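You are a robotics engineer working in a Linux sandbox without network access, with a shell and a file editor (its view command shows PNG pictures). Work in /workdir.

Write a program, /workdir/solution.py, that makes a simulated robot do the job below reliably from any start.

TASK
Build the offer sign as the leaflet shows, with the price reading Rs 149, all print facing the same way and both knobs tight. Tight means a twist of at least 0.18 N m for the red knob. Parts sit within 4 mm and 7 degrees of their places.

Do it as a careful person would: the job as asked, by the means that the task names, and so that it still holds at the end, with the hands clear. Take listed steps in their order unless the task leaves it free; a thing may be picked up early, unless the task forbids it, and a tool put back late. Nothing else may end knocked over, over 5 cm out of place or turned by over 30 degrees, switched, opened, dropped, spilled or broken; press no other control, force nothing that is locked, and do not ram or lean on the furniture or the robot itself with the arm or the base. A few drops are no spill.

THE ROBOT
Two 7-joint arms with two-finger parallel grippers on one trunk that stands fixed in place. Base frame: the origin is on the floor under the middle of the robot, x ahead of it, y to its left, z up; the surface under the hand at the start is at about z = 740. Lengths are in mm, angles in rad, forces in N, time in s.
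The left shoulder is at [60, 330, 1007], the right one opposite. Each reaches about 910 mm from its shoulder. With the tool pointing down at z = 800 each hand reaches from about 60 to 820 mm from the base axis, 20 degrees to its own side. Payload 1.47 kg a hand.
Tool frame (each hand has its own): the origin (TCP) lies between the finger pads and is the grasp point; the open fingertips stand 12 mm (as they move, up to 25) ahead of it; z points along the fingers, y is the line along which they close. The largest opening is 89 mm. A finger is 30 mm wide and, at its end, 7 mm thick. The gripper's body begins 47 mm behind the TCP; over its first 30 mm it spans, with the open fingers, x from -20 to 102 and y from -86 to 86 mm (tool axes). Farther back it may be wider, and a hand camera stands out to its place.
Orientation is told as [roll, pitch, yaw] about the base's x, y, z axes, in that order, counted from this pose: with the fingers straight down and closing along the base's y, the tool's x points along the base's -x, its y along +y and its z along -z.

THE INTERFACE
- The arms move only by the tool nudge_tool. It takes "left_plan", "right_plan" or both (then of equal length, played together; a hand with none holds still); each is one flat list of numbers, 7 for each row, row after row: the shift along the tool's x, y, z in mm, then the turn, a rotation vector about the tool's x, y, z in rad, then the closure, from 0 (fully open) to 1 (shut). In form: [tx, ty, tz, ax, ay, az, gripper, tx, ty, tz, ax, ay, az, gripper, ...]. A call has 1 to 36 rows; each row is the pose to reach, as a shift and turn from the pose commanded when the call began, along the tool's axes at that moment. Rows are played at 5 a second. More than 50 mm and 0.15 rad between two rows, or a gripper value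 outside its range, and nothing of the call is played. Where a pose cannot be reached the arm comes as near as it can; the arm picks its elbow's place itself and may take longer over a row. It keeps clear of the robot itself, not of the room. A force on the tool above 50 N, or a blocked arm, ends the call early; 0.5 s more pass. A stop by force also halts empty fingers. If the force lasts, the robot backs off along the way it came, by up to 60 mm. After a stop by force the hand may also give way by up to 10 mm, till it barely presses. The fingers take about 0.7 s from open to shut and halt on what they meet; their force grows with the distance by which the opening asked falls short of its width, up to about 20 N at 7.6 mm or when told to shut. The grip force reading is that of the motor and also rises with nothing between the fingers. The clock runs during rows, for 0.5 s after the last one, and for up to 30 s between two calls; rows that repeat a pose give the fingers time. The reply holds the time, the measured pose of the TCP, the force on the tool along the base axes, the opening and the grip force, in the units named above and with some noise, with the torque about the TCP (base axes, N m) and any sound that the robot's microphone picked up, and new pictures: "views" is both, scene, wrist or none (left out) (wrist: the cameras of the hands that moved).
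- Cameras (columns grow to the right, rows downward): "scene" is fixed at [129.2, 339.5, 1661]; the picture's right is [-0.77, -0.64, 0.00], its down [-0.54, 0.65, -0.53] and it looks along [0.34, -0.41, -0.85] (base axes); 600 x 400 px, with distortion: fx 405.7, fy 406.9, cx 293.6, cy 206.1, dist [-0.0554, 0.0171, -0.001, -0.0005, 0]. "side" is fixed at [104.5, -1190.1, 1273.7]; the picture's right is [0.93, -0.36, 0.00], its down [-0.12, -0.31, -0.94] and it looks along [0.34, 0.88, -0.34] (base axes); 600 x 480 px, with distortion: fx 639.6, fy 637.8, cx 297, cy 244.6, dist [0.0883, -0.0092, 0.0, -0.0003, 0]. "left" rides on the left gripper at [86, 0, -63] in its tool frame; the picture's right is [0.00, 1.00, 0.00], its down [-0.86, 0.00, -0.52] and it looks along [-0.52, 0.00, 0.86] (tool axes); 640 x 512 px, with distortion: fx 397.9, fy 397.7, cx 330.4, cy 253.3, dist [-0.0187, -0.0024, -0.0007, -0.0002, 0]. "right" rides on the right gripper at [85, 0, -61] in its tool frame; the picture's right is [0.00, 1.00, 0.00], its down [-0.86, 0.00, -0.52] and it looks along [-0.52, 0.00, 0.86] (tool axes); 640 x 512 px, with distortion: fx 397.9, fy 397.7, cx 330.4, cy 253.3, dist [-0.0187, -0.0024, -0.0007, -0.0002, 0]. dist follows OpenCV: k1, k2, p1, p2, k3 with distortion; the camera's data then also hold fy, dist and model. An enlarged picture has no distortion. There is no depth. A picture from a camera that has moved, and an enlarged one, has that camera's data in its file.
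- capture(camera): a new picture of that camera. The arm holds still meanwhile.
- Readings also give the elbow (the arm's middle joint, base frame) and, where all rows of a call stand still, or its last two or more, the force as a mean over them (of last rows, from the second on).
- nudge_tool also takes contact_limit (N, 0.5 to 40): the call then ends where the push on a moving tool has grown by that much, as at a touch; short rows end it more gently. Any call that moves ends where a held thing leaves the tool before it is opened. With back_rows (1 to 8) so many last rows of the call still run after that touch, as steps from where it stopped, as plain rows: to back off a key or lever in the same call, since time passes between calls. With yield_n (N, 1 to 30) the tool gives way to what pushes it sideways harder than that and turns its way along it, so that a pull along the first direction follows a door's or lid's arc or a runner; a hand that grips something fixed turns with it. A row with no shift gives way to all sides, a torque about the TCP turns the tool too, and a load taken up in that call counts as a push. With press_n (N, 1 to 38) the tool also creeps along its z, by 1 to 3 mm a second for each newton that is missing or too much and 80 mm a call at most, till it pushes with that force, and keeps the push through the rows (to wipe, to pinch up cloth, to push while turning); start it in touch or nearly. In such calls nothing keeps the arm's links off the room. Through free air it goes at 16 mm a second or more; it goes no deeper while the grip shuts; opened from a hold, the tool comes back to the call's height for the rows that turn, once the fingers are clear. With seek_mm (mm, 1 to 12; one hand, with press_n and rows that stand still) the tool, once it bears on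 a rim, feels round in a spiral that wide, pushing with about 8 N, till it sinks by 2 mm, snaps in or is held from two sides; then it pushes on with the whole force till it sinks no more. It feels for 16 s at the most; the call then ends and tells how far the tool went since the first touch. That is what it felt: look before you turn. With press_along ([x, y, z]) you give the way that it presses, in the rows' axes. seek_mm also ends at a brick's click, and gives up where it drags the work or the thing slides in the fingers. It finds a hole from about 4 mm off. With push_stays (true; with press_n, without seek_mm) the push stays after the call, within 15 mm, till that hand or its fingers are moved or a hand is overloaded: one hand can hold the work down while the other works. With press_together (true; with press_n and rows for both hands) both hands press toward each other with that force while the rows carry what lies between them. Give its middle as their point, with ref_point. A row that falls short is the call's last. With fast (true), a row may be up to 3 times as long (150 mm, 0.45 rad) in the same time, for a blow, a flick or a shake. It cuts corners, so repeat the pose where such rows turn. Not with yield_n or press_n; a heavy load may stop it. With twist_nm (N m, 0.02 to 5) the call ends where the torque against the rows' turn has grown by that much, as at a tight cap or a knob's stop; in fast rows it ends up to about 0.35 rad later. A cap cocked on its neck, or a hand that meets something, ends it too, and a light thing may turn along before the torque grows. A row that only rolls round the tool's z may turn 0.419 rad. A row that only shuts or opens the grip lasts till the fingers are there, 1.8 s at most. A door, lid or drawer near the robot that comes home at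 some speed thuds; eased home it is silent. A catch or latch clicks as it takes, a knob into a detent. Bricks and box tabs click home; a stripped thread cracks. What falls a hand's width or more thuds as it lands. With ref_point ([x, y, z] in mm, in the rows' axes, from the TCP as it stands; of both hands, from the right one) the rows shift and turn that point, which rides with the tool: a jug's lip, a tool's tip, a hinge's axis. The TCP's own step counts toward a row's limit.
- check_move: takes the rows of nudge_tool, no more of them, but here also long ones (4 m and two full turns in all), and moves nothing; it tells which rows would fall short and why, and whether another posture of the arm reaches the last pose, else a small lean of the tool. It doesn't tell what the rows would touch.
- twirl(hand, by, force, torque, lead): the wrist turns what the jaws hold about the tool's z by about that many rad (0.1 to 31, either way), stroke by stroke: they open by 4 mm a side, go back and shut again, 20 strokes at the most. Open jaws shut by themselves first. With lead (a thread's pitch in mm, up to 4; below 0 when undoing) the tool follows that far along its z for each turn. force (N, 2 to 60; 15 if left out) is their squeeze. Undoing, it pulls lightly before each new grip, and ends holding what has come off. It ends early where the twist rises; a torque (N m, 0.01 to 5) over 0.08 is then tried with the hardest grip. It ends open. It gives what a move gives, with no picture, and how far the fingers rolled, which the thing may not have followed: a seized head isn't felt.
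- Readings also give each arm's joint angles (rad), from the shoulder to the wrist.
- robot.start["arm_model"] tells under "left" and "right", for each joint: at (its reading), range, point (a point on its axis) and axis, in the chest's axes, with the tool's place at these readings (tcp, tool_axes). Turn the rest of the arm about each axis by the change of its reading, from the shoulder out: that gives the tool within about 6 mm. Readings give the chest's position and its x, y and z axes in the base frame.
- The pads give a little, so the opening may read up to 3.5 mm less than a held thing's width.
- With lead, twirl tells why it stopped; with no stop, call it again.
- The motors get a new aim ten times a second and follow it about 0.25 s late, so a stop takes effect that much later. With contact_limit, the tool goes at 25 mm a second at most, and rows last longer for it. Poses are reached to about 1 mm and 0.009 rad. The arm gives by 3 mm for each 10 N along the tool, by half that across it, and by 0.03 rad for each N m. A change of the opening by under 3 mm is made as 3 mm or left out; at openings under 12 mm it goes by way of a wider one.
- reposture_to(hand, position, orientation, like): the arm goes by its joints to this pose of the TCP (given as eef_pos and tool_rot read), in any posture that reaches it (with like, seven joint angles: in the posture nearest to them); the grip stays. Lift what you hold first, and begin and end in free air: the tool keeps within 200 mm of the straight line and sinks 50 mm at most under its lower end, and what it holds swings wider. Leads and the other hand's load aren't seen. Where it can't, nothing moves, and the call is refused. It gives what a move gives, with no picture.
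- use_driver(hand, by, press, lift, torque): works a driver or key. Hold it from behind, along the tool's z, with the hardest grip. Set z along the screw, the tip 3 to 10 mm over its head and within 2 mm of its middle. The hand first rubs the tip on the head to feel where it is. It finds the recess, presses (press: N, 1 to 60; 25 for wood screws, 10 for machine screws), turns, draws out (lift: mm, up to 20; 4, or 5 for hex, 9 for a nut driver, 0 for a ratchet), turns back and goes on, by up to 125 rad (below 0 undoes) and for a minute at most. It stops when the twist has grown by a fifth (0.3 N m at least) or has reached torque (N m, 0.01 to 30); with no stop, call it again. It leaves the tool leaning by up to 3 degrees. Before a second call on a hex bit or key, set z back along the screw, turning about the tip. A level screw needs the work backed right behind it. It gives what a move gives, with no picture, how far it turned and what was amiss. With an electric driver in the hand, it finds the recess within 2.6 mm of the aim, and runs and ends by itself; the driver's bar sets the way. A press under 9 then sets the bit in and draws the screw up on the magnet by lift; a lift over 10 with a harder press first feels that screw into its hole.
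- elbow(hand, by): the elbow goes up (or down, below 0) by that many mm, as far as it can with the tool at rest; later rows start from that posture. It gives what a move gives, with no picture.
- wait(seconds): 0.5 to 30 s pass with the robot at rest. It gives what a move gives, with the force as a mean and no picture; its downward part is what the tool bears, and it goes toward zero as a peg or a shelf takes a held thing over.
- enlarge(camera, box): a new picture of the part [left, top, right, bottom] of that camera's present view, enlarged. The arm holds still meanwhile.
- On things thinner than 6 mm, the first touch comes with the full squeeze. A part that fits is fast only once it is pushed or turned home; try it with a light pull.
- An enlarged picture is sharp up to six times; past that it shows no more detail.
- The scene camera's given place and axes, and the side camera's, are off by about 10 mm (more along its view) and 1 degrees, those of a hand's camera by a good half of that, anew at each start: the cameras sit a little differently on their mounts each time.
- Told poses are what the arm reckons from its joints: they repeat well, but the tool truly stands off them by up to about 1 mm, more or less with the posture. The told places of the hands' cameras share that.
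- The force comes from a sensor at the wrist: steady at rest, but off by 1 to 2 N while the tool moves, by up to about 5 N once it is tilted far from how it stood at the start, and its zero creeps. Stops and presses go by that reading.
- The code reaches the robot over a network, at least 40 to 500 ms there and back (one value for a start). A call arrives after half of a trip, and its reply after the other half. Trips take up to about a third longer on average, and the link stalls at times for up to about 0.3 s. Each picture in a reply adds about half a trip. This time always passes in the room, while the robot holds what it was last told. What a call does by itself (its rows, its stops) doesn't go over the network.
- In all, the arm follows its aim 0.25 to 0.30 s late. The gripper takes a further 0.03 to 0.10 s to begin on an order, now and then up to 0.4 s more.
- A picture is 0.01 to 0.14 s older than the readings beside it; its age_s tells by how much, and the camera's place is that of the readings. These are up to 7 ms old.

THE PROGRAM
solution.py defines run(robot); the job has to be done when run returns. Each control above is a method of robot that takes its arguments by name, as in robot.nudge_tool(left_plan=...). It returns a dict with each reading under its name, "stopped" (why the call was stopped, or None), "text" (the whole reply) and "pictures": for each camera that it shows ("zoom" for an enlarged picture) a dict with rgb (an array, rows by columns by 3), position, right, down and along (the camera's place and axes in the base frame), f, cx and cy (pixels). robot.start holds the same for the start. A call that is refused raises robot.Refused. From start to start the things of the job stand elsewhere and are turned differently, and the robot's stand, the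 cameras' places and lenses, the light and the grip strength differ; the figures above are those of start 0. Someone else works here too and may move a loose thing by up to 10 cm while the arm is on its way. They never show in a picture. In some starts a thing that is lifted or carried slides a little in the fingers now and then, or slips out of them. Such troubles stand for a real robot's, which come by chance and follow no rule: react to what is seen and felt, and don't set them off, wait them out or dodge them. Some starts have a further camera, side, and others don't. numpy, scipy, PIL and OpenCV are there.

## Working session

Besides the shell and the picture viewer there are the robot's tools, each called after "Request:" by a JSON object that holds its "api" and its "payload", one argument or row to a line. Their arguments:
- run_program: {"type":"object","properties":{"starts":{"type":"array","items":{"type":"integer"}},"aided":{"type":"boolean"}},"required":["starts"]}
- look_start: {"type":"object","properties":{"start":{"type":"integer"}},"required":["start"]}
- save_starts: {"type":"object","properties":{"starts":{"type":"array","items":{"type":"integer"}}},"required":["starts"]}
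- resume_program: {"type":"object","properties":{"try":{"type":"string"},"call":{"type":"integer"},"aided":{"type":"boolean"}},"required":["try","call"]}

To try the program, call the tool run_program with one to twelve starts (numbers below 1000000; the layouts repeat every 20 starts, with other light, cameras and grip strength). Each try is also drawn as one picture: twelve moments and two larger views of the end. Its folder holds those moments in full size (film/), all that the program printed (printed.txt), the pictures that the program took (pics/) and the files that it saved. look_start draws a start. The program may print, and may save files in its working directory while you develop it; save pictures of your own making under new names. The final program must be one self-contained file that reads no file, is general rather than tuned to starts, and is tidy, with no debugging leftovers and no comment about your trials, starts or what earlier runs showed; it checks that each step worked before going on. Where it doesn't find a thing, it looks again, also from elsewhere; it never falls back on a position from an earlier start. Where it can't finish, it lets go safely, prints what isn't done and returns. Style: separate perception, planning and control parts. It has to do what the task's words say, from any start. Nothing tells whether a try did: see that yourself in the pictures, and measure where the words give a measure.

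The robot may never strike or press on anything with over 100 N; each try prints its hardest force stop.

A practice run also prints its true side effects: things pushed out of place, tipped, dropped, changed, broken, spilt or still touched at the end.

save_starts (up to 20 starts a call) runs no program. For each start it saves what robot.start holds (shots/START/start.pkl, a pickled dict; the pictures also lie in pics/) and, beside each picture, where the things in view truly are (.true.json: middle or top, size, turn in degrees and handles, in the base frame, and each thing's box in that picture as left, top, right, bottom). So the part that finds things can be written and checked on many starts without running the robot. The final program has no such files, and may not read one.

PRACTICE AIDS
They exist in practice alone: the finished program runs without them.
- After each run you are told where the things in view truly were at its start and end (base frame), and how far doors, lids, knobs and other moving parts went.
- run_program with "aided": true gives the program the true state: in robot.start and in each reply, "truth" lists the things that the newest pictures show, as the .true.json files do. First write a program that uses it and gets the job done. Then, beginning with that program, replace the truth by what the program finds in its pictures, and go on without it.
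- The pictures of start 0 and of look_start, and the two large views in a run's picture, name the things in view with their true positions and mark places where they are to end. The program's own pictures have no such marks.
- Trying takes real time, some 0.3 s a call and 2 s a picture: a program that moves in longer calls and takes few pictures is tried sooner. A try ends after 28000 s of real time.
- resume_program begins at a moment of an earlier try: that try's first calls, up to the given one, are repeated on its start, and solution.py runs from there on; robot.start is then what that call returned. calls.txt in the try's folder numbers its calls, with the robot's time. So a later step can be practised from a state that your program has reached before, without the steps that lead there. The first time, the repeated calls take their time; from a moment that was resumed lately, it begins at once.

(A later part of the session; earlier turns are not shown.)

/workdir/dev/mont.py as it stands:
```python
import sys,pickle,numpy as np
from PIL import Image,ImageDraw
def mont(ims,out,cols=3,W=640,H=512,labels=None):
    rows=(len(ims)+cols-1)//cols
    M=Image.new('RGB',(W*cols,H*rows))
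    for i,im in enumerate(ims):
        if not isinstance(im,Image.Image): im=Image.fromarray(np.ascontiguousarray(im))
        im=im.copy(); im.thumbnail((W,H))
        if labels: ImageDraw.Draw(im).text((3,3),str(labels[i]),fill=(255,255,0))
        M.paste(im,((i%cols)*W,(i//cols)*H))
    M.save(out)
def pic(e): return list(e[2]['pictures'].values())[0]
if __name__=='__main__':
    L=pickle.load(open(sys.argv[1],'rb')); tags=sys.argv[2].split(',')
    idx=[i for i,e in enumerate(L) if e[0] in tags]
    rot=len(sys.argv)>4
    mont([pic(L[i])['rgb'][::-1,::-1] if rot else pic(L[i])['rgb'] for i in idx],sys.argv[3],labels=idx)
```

View /tmp/a.png

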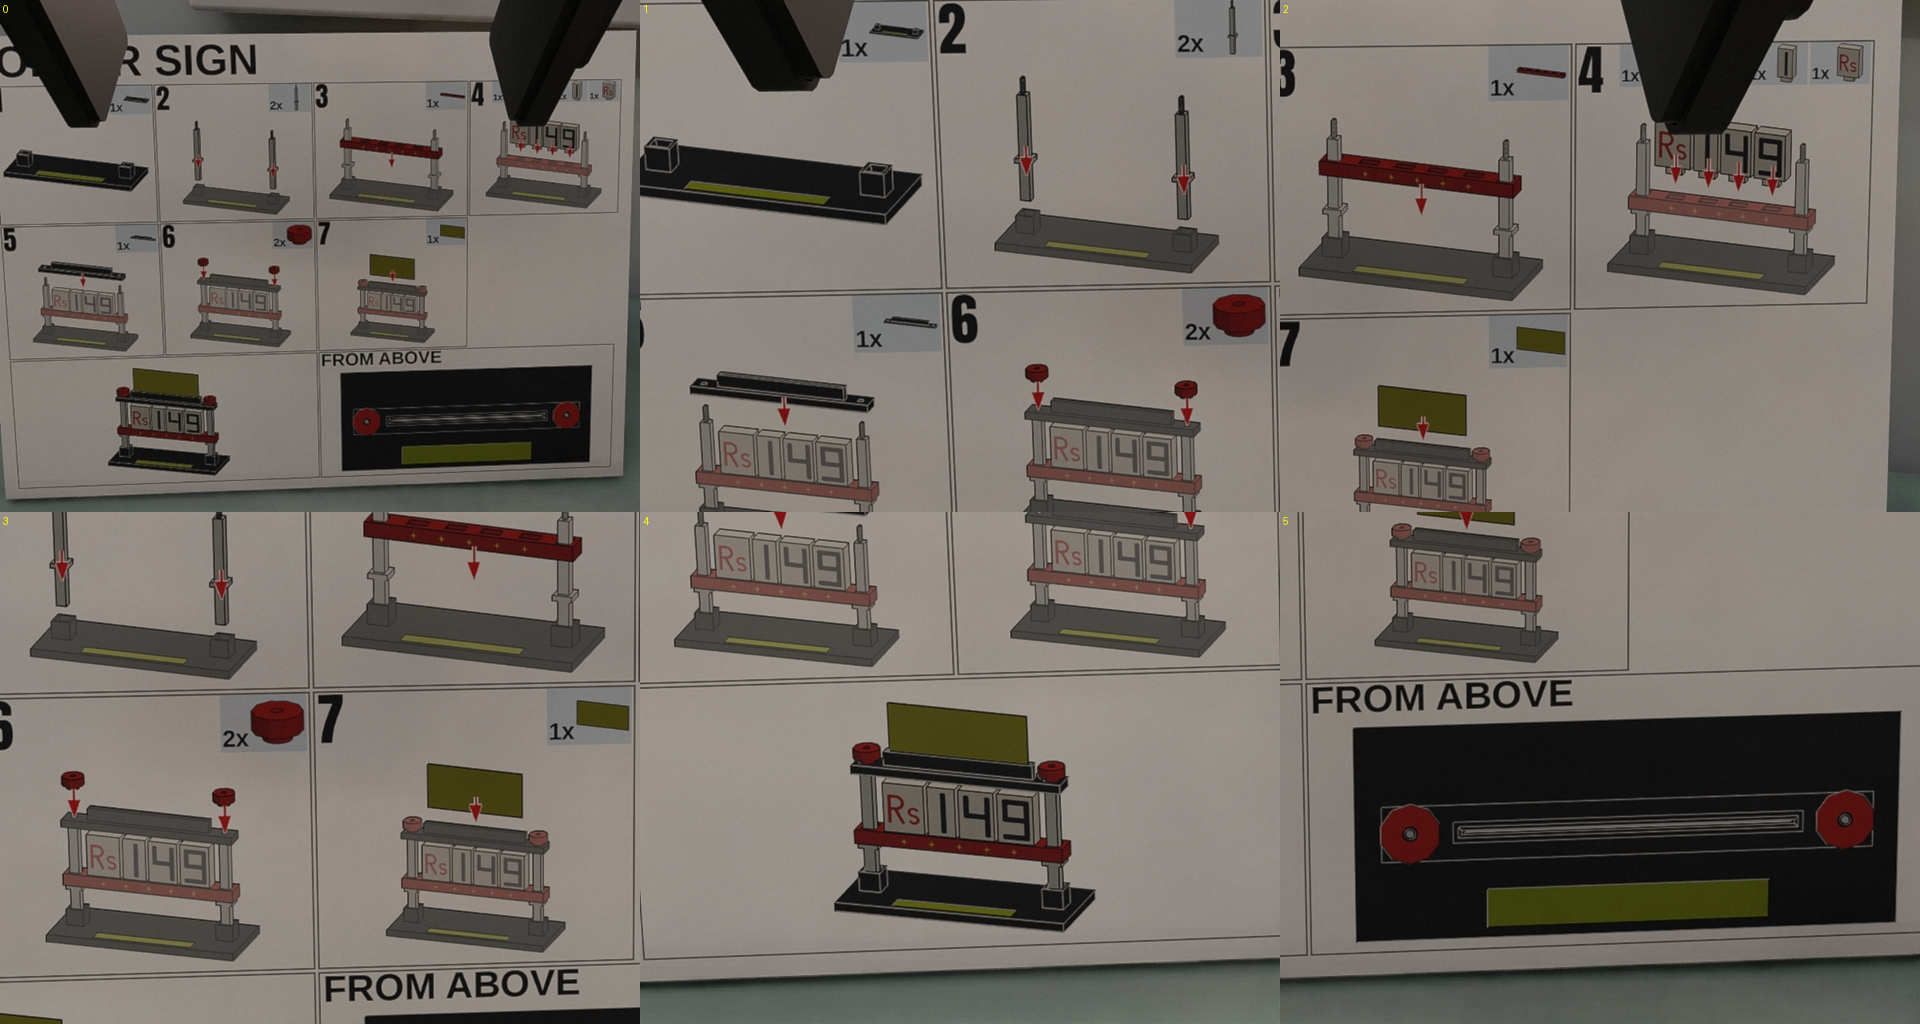

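View /tmp/b.png

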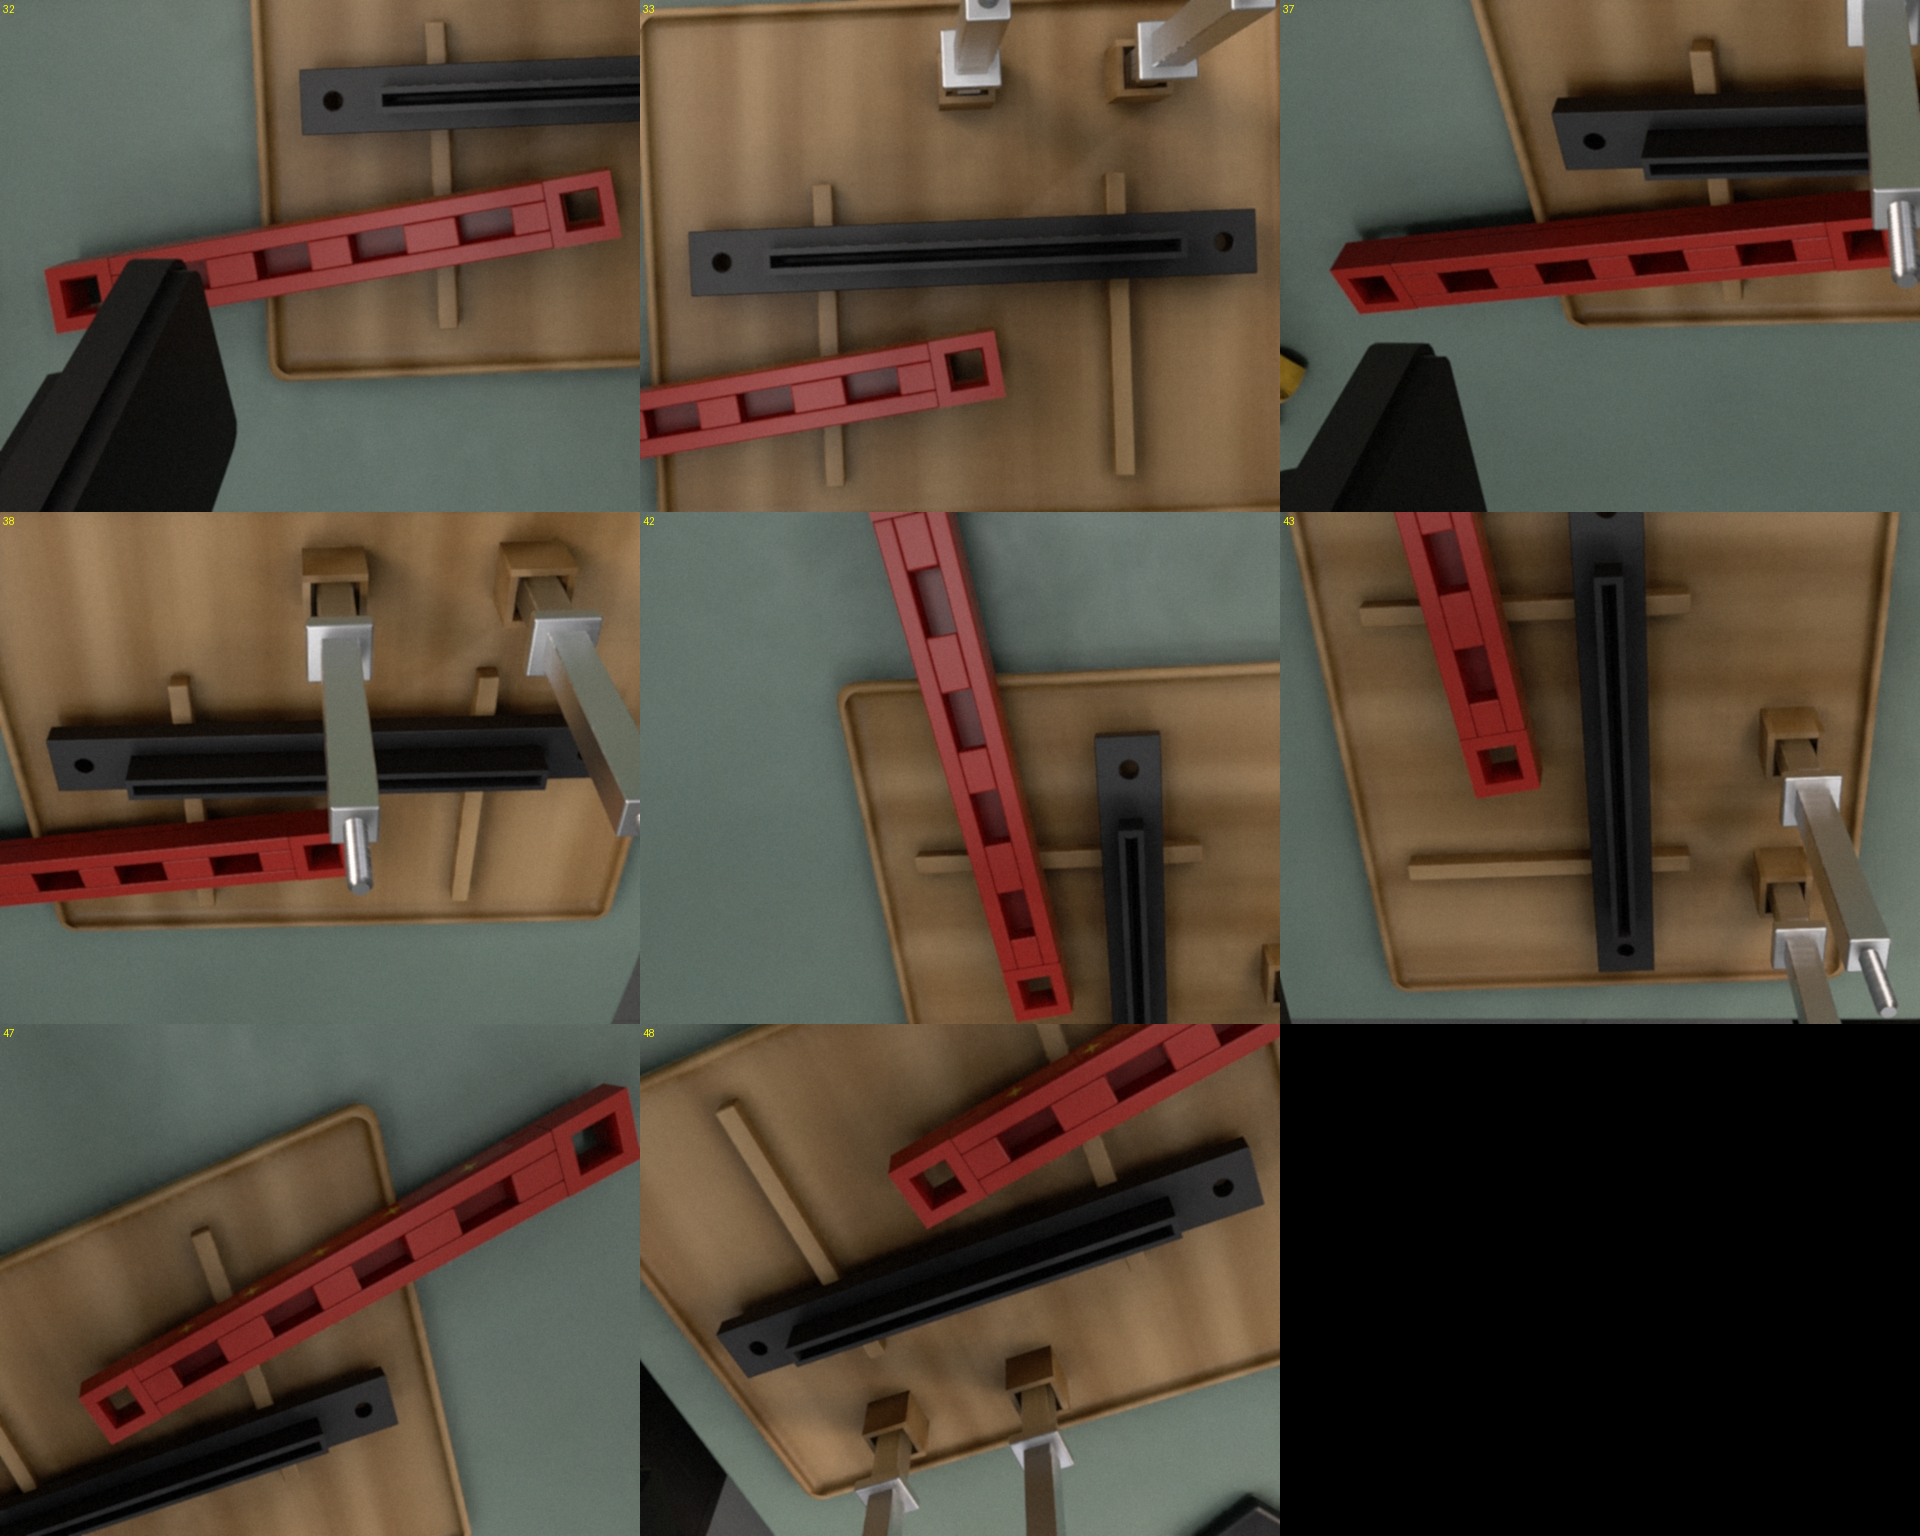

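View /tmp/c.png

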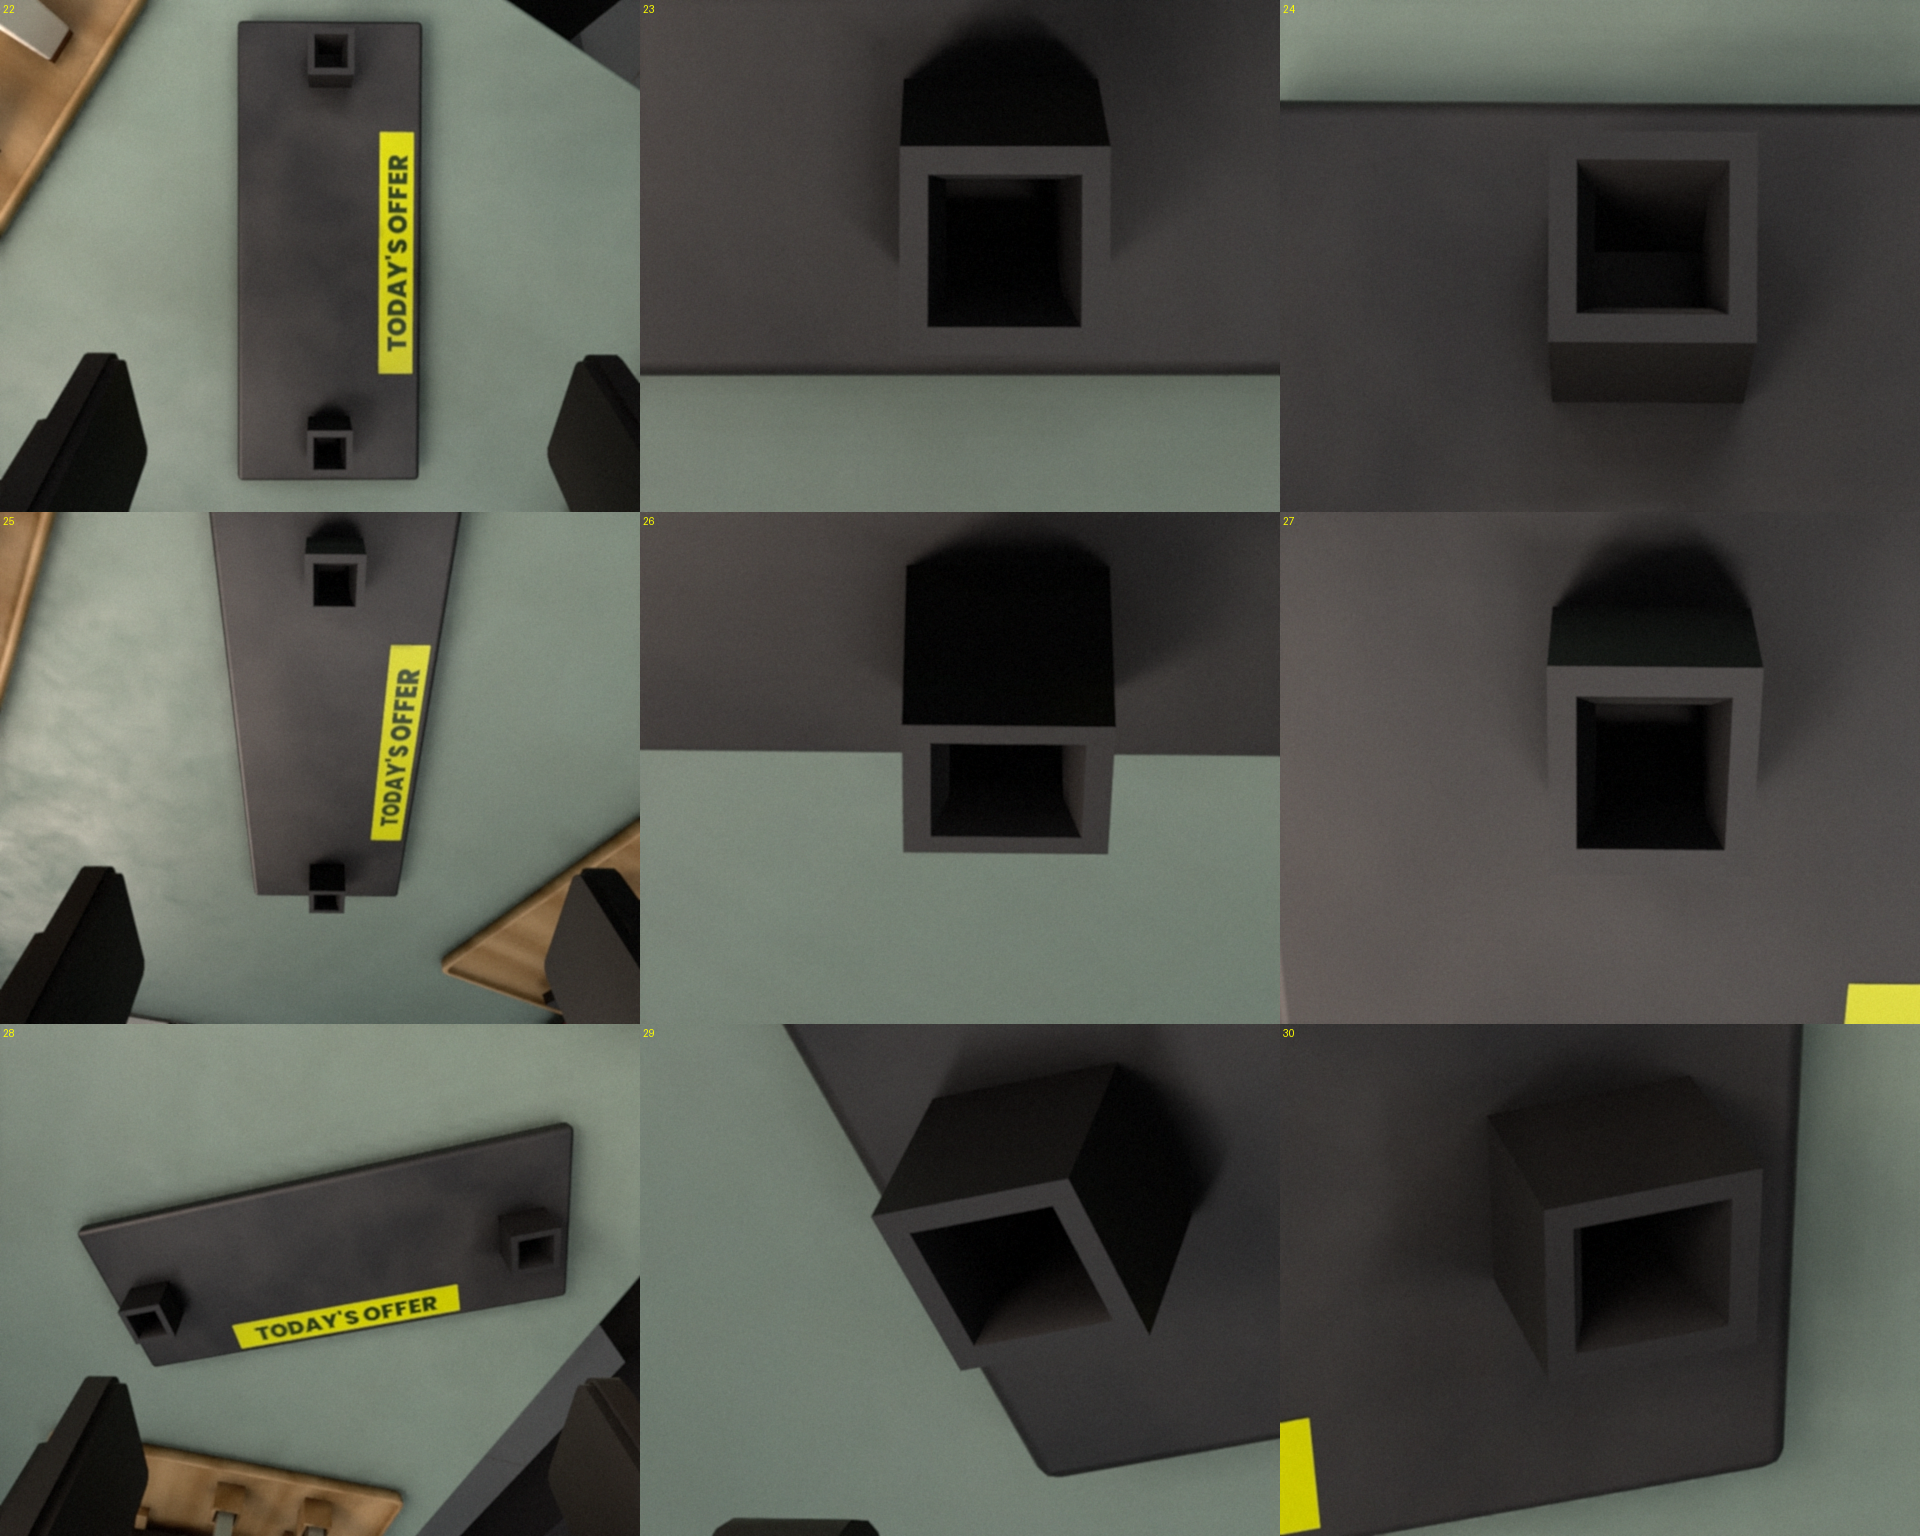

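View /tmp/d.png

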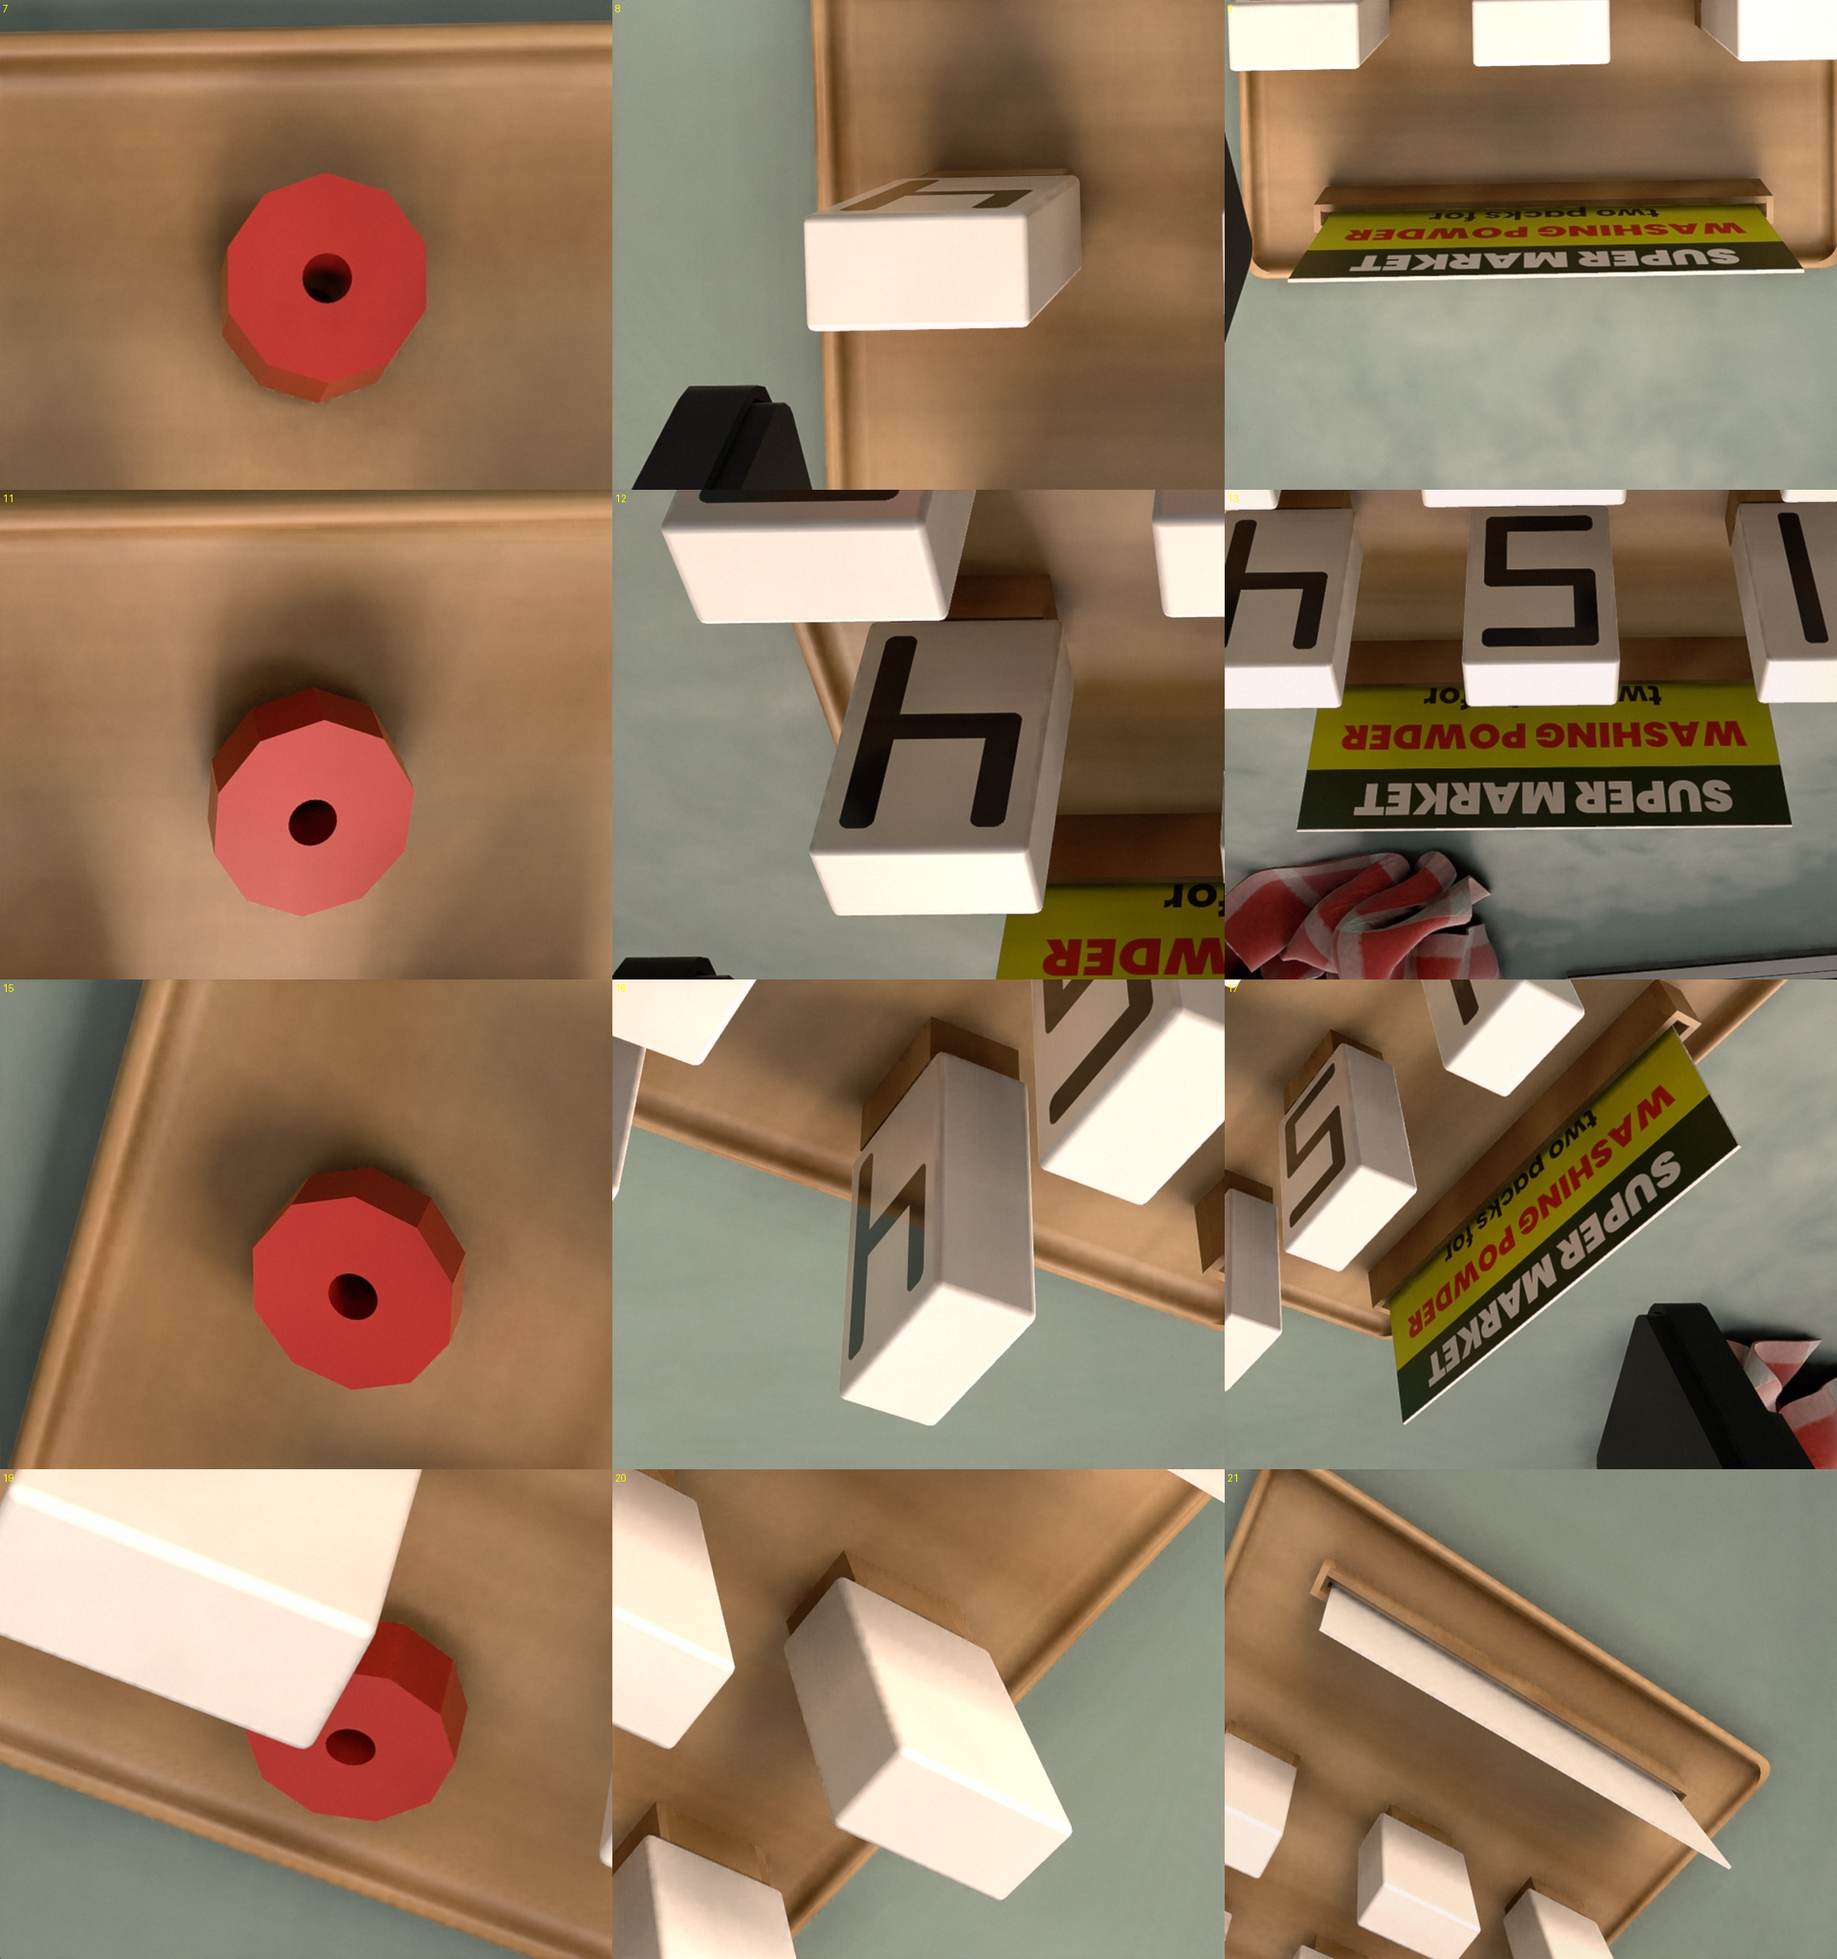

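```bash
mkdir -p /workdir/src; cd /workdir; cat > src/a_geom.py <<'E'
import itertools
from dataclasses import dataclass, field

import cv2
import numpy as np
from scipy.spatial.transform import Rotation

# =============================================================================
# Geometry
# =============================================================================

EX, EY, EZ = np.eye(3)
TOOL_DOWN = np.diag([-1.0, 1.0, -1.0])


def unit(v):
    v = np.asarray(v, float)
    return v / np.maximum(np.linalg.norm(v, axis=-1, keepdims=True), 1e-12)


def turn(axis, degrees):
    return Rotation.from_rotvec(unit(axis) * np.radians(degrees)).as_matrix()


def pose(position=(0, 0, 0), rotation=np.eye(3)):
    T = np.eye(4)
    T[:3, :3], T[:3, 3] = rotation, position
    return T


def inverse(T):
    return pose(-T[:3, :3].T @ T[:3, 3], T[:3, :3].T)


def apply(T, points):
    return np.asarray(points, float) @ T[:3, :3].T + T[:3, 3]


def shifted(T, by):
    return pose(T[:3, 3] + by, T[:3, :3])


def raised(T, height):
    return shifted(T, height * EZ)


def stepped(T, step):
    """T after a small shift and a turn about its own origin, both in its parent's axes."""
    return pose(T[:3, 3] + step[:3], Rotation.from_rotvec(step[3:]).as_matrix() @ T[:3, :3])


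def difference(T, reference):
    """The step that takes reference to T."""
    spin = Rotation.from_matrix(T[:3, :3] @ reference[:3, :3].T).as_rotvec()
    return np.r_[T[:3, 3] - reference[:3, 3], spin]


def gap(A, B):
    """Distance in mm and angle in degrees between two poses."""
    step = difference(A, B)
    return np.linalg.norm(step[:3]), np.degrees(np.linalg.norm(step[3:]))


def heading(vector):
    return np.degrees(np.arctan2(vector[1], vector[0]))


def lean(T):
    """Angle in degrees between a pose's z axis and the vertical."""
    return np.degrees(np.arccos(np.clip(T[2, 2], -1, 1)))


def wrap(degrees):
    return (degrees + 180) % 360 - 180


class Shape:
    """A rigid thing as boxes that hide and collide, and edges that show in pictures."""

    def __init__(self):
        self.boxes = np.zeros((0, 2, 3))
        self.edges = np.zeros((0, 14))

    def edge(self, a, b, normal, other=None, radius=0.0, dark=0):
        """An edge between two faces; dark tells that its left side is the darker one."""
        a, b = np.asarray(a, float), np.asarray(b, float)
        count = max(1, int(round(np.linalg.norm(b - a))))
        points = a + (np.arange(count)[:, None] + 0.5) / count * (b - a)
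        rest = np.r_[unit(b - a), normal, normal if other is None else other, radius, dark]
        self.edges = np.vstack([self.edges, np.c_[points, np.tile(rest, (count, 1))]])

    def solid(self, low, high):
        self.boxes = np.concatenate([self.boxes, [[low, high]]])

    def box(self, low, high, radius=0.0):
        """A solid box with its twelve, possibly rounded, edges."""
        self.solid(low, high)
        ends = np.array([low, high], float) + [[radius], [-radius]]
        for k, i, j in ((0, 1, 2), (1, 2, 0), (2, 0, 1)):
            for side_i, side_j in itertools.product((0, 1), repeat=2):
                a, b = ends.copy()
                a[i] = b[i] = ends[side_i, i]
                a[j] = b[j] = ends[side_j, j]
                self.edge(a, b, np.eye(3)[i] * (2 * side_i - 1), np.eye(3)[j] * (2 * side_j - 1), radius)

    def block(self, length, width, bottom, top, radius=0.0, x=0.0):
        self.box((x - length / 2, -width / 2, bottom), (x + length / 2, width / 2, top), radius)

    def outline(self, corners, normal, dark=0):
        """A closed line on a face, counterclockwise; dark is 1 round a dark patch, -1 round a light one."""
        for a, b in zip(corners, np.roll(corners, -1, axis=0)):
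            self.edge(a, b, normal, dark=dark)

    def rectangle(self, x, y, z, length, width, up=1, dark=0):
        corners = [(x + i * length / 2, y + j * width / 2, z) for i, j in ((-1, -1), (1, -1), (1, 1), (-1, 1))]
        self.outline(corners[::up], up * EZ, dark)

    def circle(self, x, z, radius, up=1, dark=0):
        angles = np.linspace(0, 2 * np.pi, 24, endpoint=False)[::up]
        self.outline([(x + radius * np.cos(a), radius * np.sin(a), z) for a in angles], up * EZ, dark)

    def prism(self, sides, radius, bottom, top):
        """An upright regular prism with a corner on the x axis."""
        rays = [turn(EZ, 180 * k / sides) @ EX for k in range(2 * sides + 1)]
        for k in range(0, 2 * sides, 2):
            a, b, face = radius * rays[k], radius * rays[k + 2], rays[k + 1]
            self.edge(a + top * EZ, b + top * EZ, face, EZ)
            self.edge(a + bottom * EZ, b + bottom * EZ, face, -EZ)
            self.edge(a + bottom * EZ, a + top * EZ, face, turn(EZ, -360 / sides) @ face)

    def rod(self, radius, bottom, top):
        """The two flanks of an upright cylinder."""
        for normal in (EX, EY, -EX, -EY):
            self.edge(bottom * EZ, top * EZ, normal, np.cross(EZ, normal), -radius)

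    @property
    def corners(self):
        picks = np.array(list(itertools.product((0, 1), repeat=3)))
        return self.boxes[:, picks, [0, 1, 2]].reshape(-1, 3)

    @property
    def middle(self):
        return (self.boxes.min(axis=(0, 1)) + self.boxes.max(axis=(0, 1))) / 2


def hidden(points, eye, boxes, shrink):
    """Which of the points the boxes hide from the eye."""
    low, high = boxes[:, 0] + shrink, boxes[:, 1] - shrink
    rays = points - eye
    slope = 1 / np.where(np.abs(rays) < 1e-9, 1e-9, rays)[:, None]
    near, far = (low - eye) * slope, (high - eye) * slope
    enter, leave = np.minimum(near, far).max(axis=2), np.maximum(near, far).min(axis=2)
    return ((enter < leave) & (enter < 1) & (leave > 0)).any(axis=1)
E
cat > dev/fit0.py <<'E'
import sys; sys.path.insert(0,'/workdir/src')
from a_geom import *
import pickle
from scipy.optimize import least_squares
class View:
    def __init__(s,pic,hand,tool=None):
        img=pic['rgb']; s.f=pic['f']; s.c=np.array([pic['cx'],pic['cy']])
        if 'dist' in pic:
            K=np.array([[pic['f'],0,pic['cx']],[0,pic['fy'],pic['cy']],[0,0,1]]); K2=K.copy(); K2[1,1]=pic['f']
            img=cv2.undistort(img,K,np.array(pic['dist']),None,K2)
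        s.rgb=img; s.img=cv2.GaussianBlur(img.astype(np.float32),(0,0),0.8)
        U,_,V=np.linalg.svd(np.c_[pic['right'],pic['down'],pic['along']])
        s.told=pose(pic['position'],U@V); s.hand=hand; s.tool=tool
    def proj(s,X,T):
        q=apply(inverse(T),X); return s.c+s.f*q[:,:2]/q[:,2:]
def visible(shape,eye):
    E=shape.edges; P,D,N1,N2,rad=E[:,:3],E[:,3:6],E[:,6:9],E[:,9:12],E[:,12]
    v=unit(P-eye); f1=(N1*v).sum(1)<-0.02; f2=(N2*v).sum(1)<-0.02
    m=unit(np.cross(D,v)); m*=np.sign((m*(N1+N2)).sum(1))[:,None]
    m=np.where((f1^f2)[:,None],m,unit(N1+N2))
    X=P+np.abs(rad)[:,None]*m
    ok=np.where(rad<0,f1^f2,f1|f2)
    ok&=~hidden(X+(0.3+0.5*np.maximum(rad,0)[:,None])*m-0.3*v,eye,shape.boxes,0.1)
    return X,ok
def match(view,u,n,R):
    s=np.arange(-R-1,R+2); t=np.c_[-n[:,1],n[:,0]]
    prof=0
    for k in (-2,0,2):
        g=(u[:,None]+k*t[:,None]+s[None,:,None]*n[:,None]).astype(np.float32)
        prof=prof+cv2.remap(view.img,g[...,0],g[...,1],cv2.INTER_LINEAR,borderMode=cv2.BORDER_REPLICATE)/3
    G=np.linalg.norm(prof[:,2:]-prof[:,:-2],axis=2)/(prof[:,1:-1].mean(2)+30)
    s=s[1:-1]
    pk=np.zeros_like(G,bool); pk[:,1:-1]=(G[:,1:-1]>=G[:,2:])&(G[:,1:-1]>G[:,:-2])
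    sc=pk*(G**2/(G**2+0.1**2))*np.exp(-0.5*(s/(0.5*R))**2)
    i=np.clip(sc.argmax(1),1,len(s)-2); r=np.arange(len(u))
    a,b,c=G[r,i-1],G[r,i],G[r,i+1]
    off=s[i]+np.clip(0.5*(a-c)/np.minimum(a-2*b+c,-1e-6),-.5,.5)
    return off,sc[r,i]
def overlay(view,T_cam,items,scale=1):
    im=view.rgb.copy()
    im=(255*(im/255.)**0.7).astype(np.uint8)
    for shape,T in items:
        X,ok=visible(shape,apply(inverse(T),T_cam[:3,3]))
        u=view.proj(apply(T,X[ok]),T_cam)
        for p in u:
            if 0<=p[0]<im.shape[1]-1 and 0<=p[1]<im.shape[0]-1: im[int(round(p[1])),int(round(p[0]))]=(0,255,255)
    return im
E
cat > dev/meas1.py <<'E'
import sys; sys.path.insert(0,'/workdir/dev')
from fit0 import *
from mont import *
L=pickle.load(open('/workdir/runs/004_start0/log.pkl','rb'))
def foot(d):
    s=Shape(); s.block(250,100,0,d['fh'],d['fr'])
    for x in (-d['sx'],d['sx']):
        s.block(d['so'],d['so'],d['fh'],34,x=x); s.rectangle(x,0,34,d['si'],d['si'])
    s.rectangle(0,d['ly'],d['fh']+d['lz'],d['ll'],d['lw']); return s
def post(d):
    s=Shape(); s.block(d['pw'],d['pw'],0,d['c0'],d['pr']); s.block(d['cw'],d['cw'],d['c0'],d['c1'],d['pr']); s.block(d['pw'],d['pw'],d['c1'],d['ph'],d['pr']); s.rod(d['sr'],d['ph'],155); return s
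def red(d):
    s=Shape(); s.block(226,d['rw'],0,16)
    for x in (-d['sx'],d['sx']): s.rectangle(x,0,16,d['rh'],d['rh'])
    for k in 'abcd': s.rectangle(d['p'+k],0,16,d['pl'],d['pv'])
    return s
def black(d):
    s=Shape(); s.block(226,26,0,d['bh']); s.block(d['bl'],d['bw'],d['bh'],26); s.rectangle(0,0,26,d['tl'],d['tw'])
    for x in (-d['sx'],d['sx']): s.circle(x,d['bh'],d['br'])
    return s
D=dict(fh=12,fr=2,sx=100,so=22.5,si=16.5,ly=-36,lz=0.3,ll=130,lw=19,pw=12,c0=40,c1=45,cw=21,ph=136,sr=3,pr=0.5,rw=26,rh=16,pa=-56,pb=-17,pc=18,pd=58,pl=22,pv=11,bh=10,bl=166,bw=11,tl=160,tw=5,br=4)
B=[(foot,pose([439,-47,740],turn(EZ,-147))),(post,pose([439,182,746],turn(EZ,-88))),(post,pose([369,179,746],turn(EZ,-88))),(red,pose([536,315,753],turn(EZ,-170)@turn(EY,-2))),(black,pose([436,252,755],turn(EZ,2)))]
V=[View(pic(e),e[1]) for e in L if e[1]=='left']
if __name__=='__main__':
    mont([overlay(V[i],V[i].told,[(f(D),T) for f,T in B]) for i in (0,3,6,9,10,14,15,17,22)],'/tmp/a.png')
E
python3 dev/meas1.py
```

```text
(no output)
```

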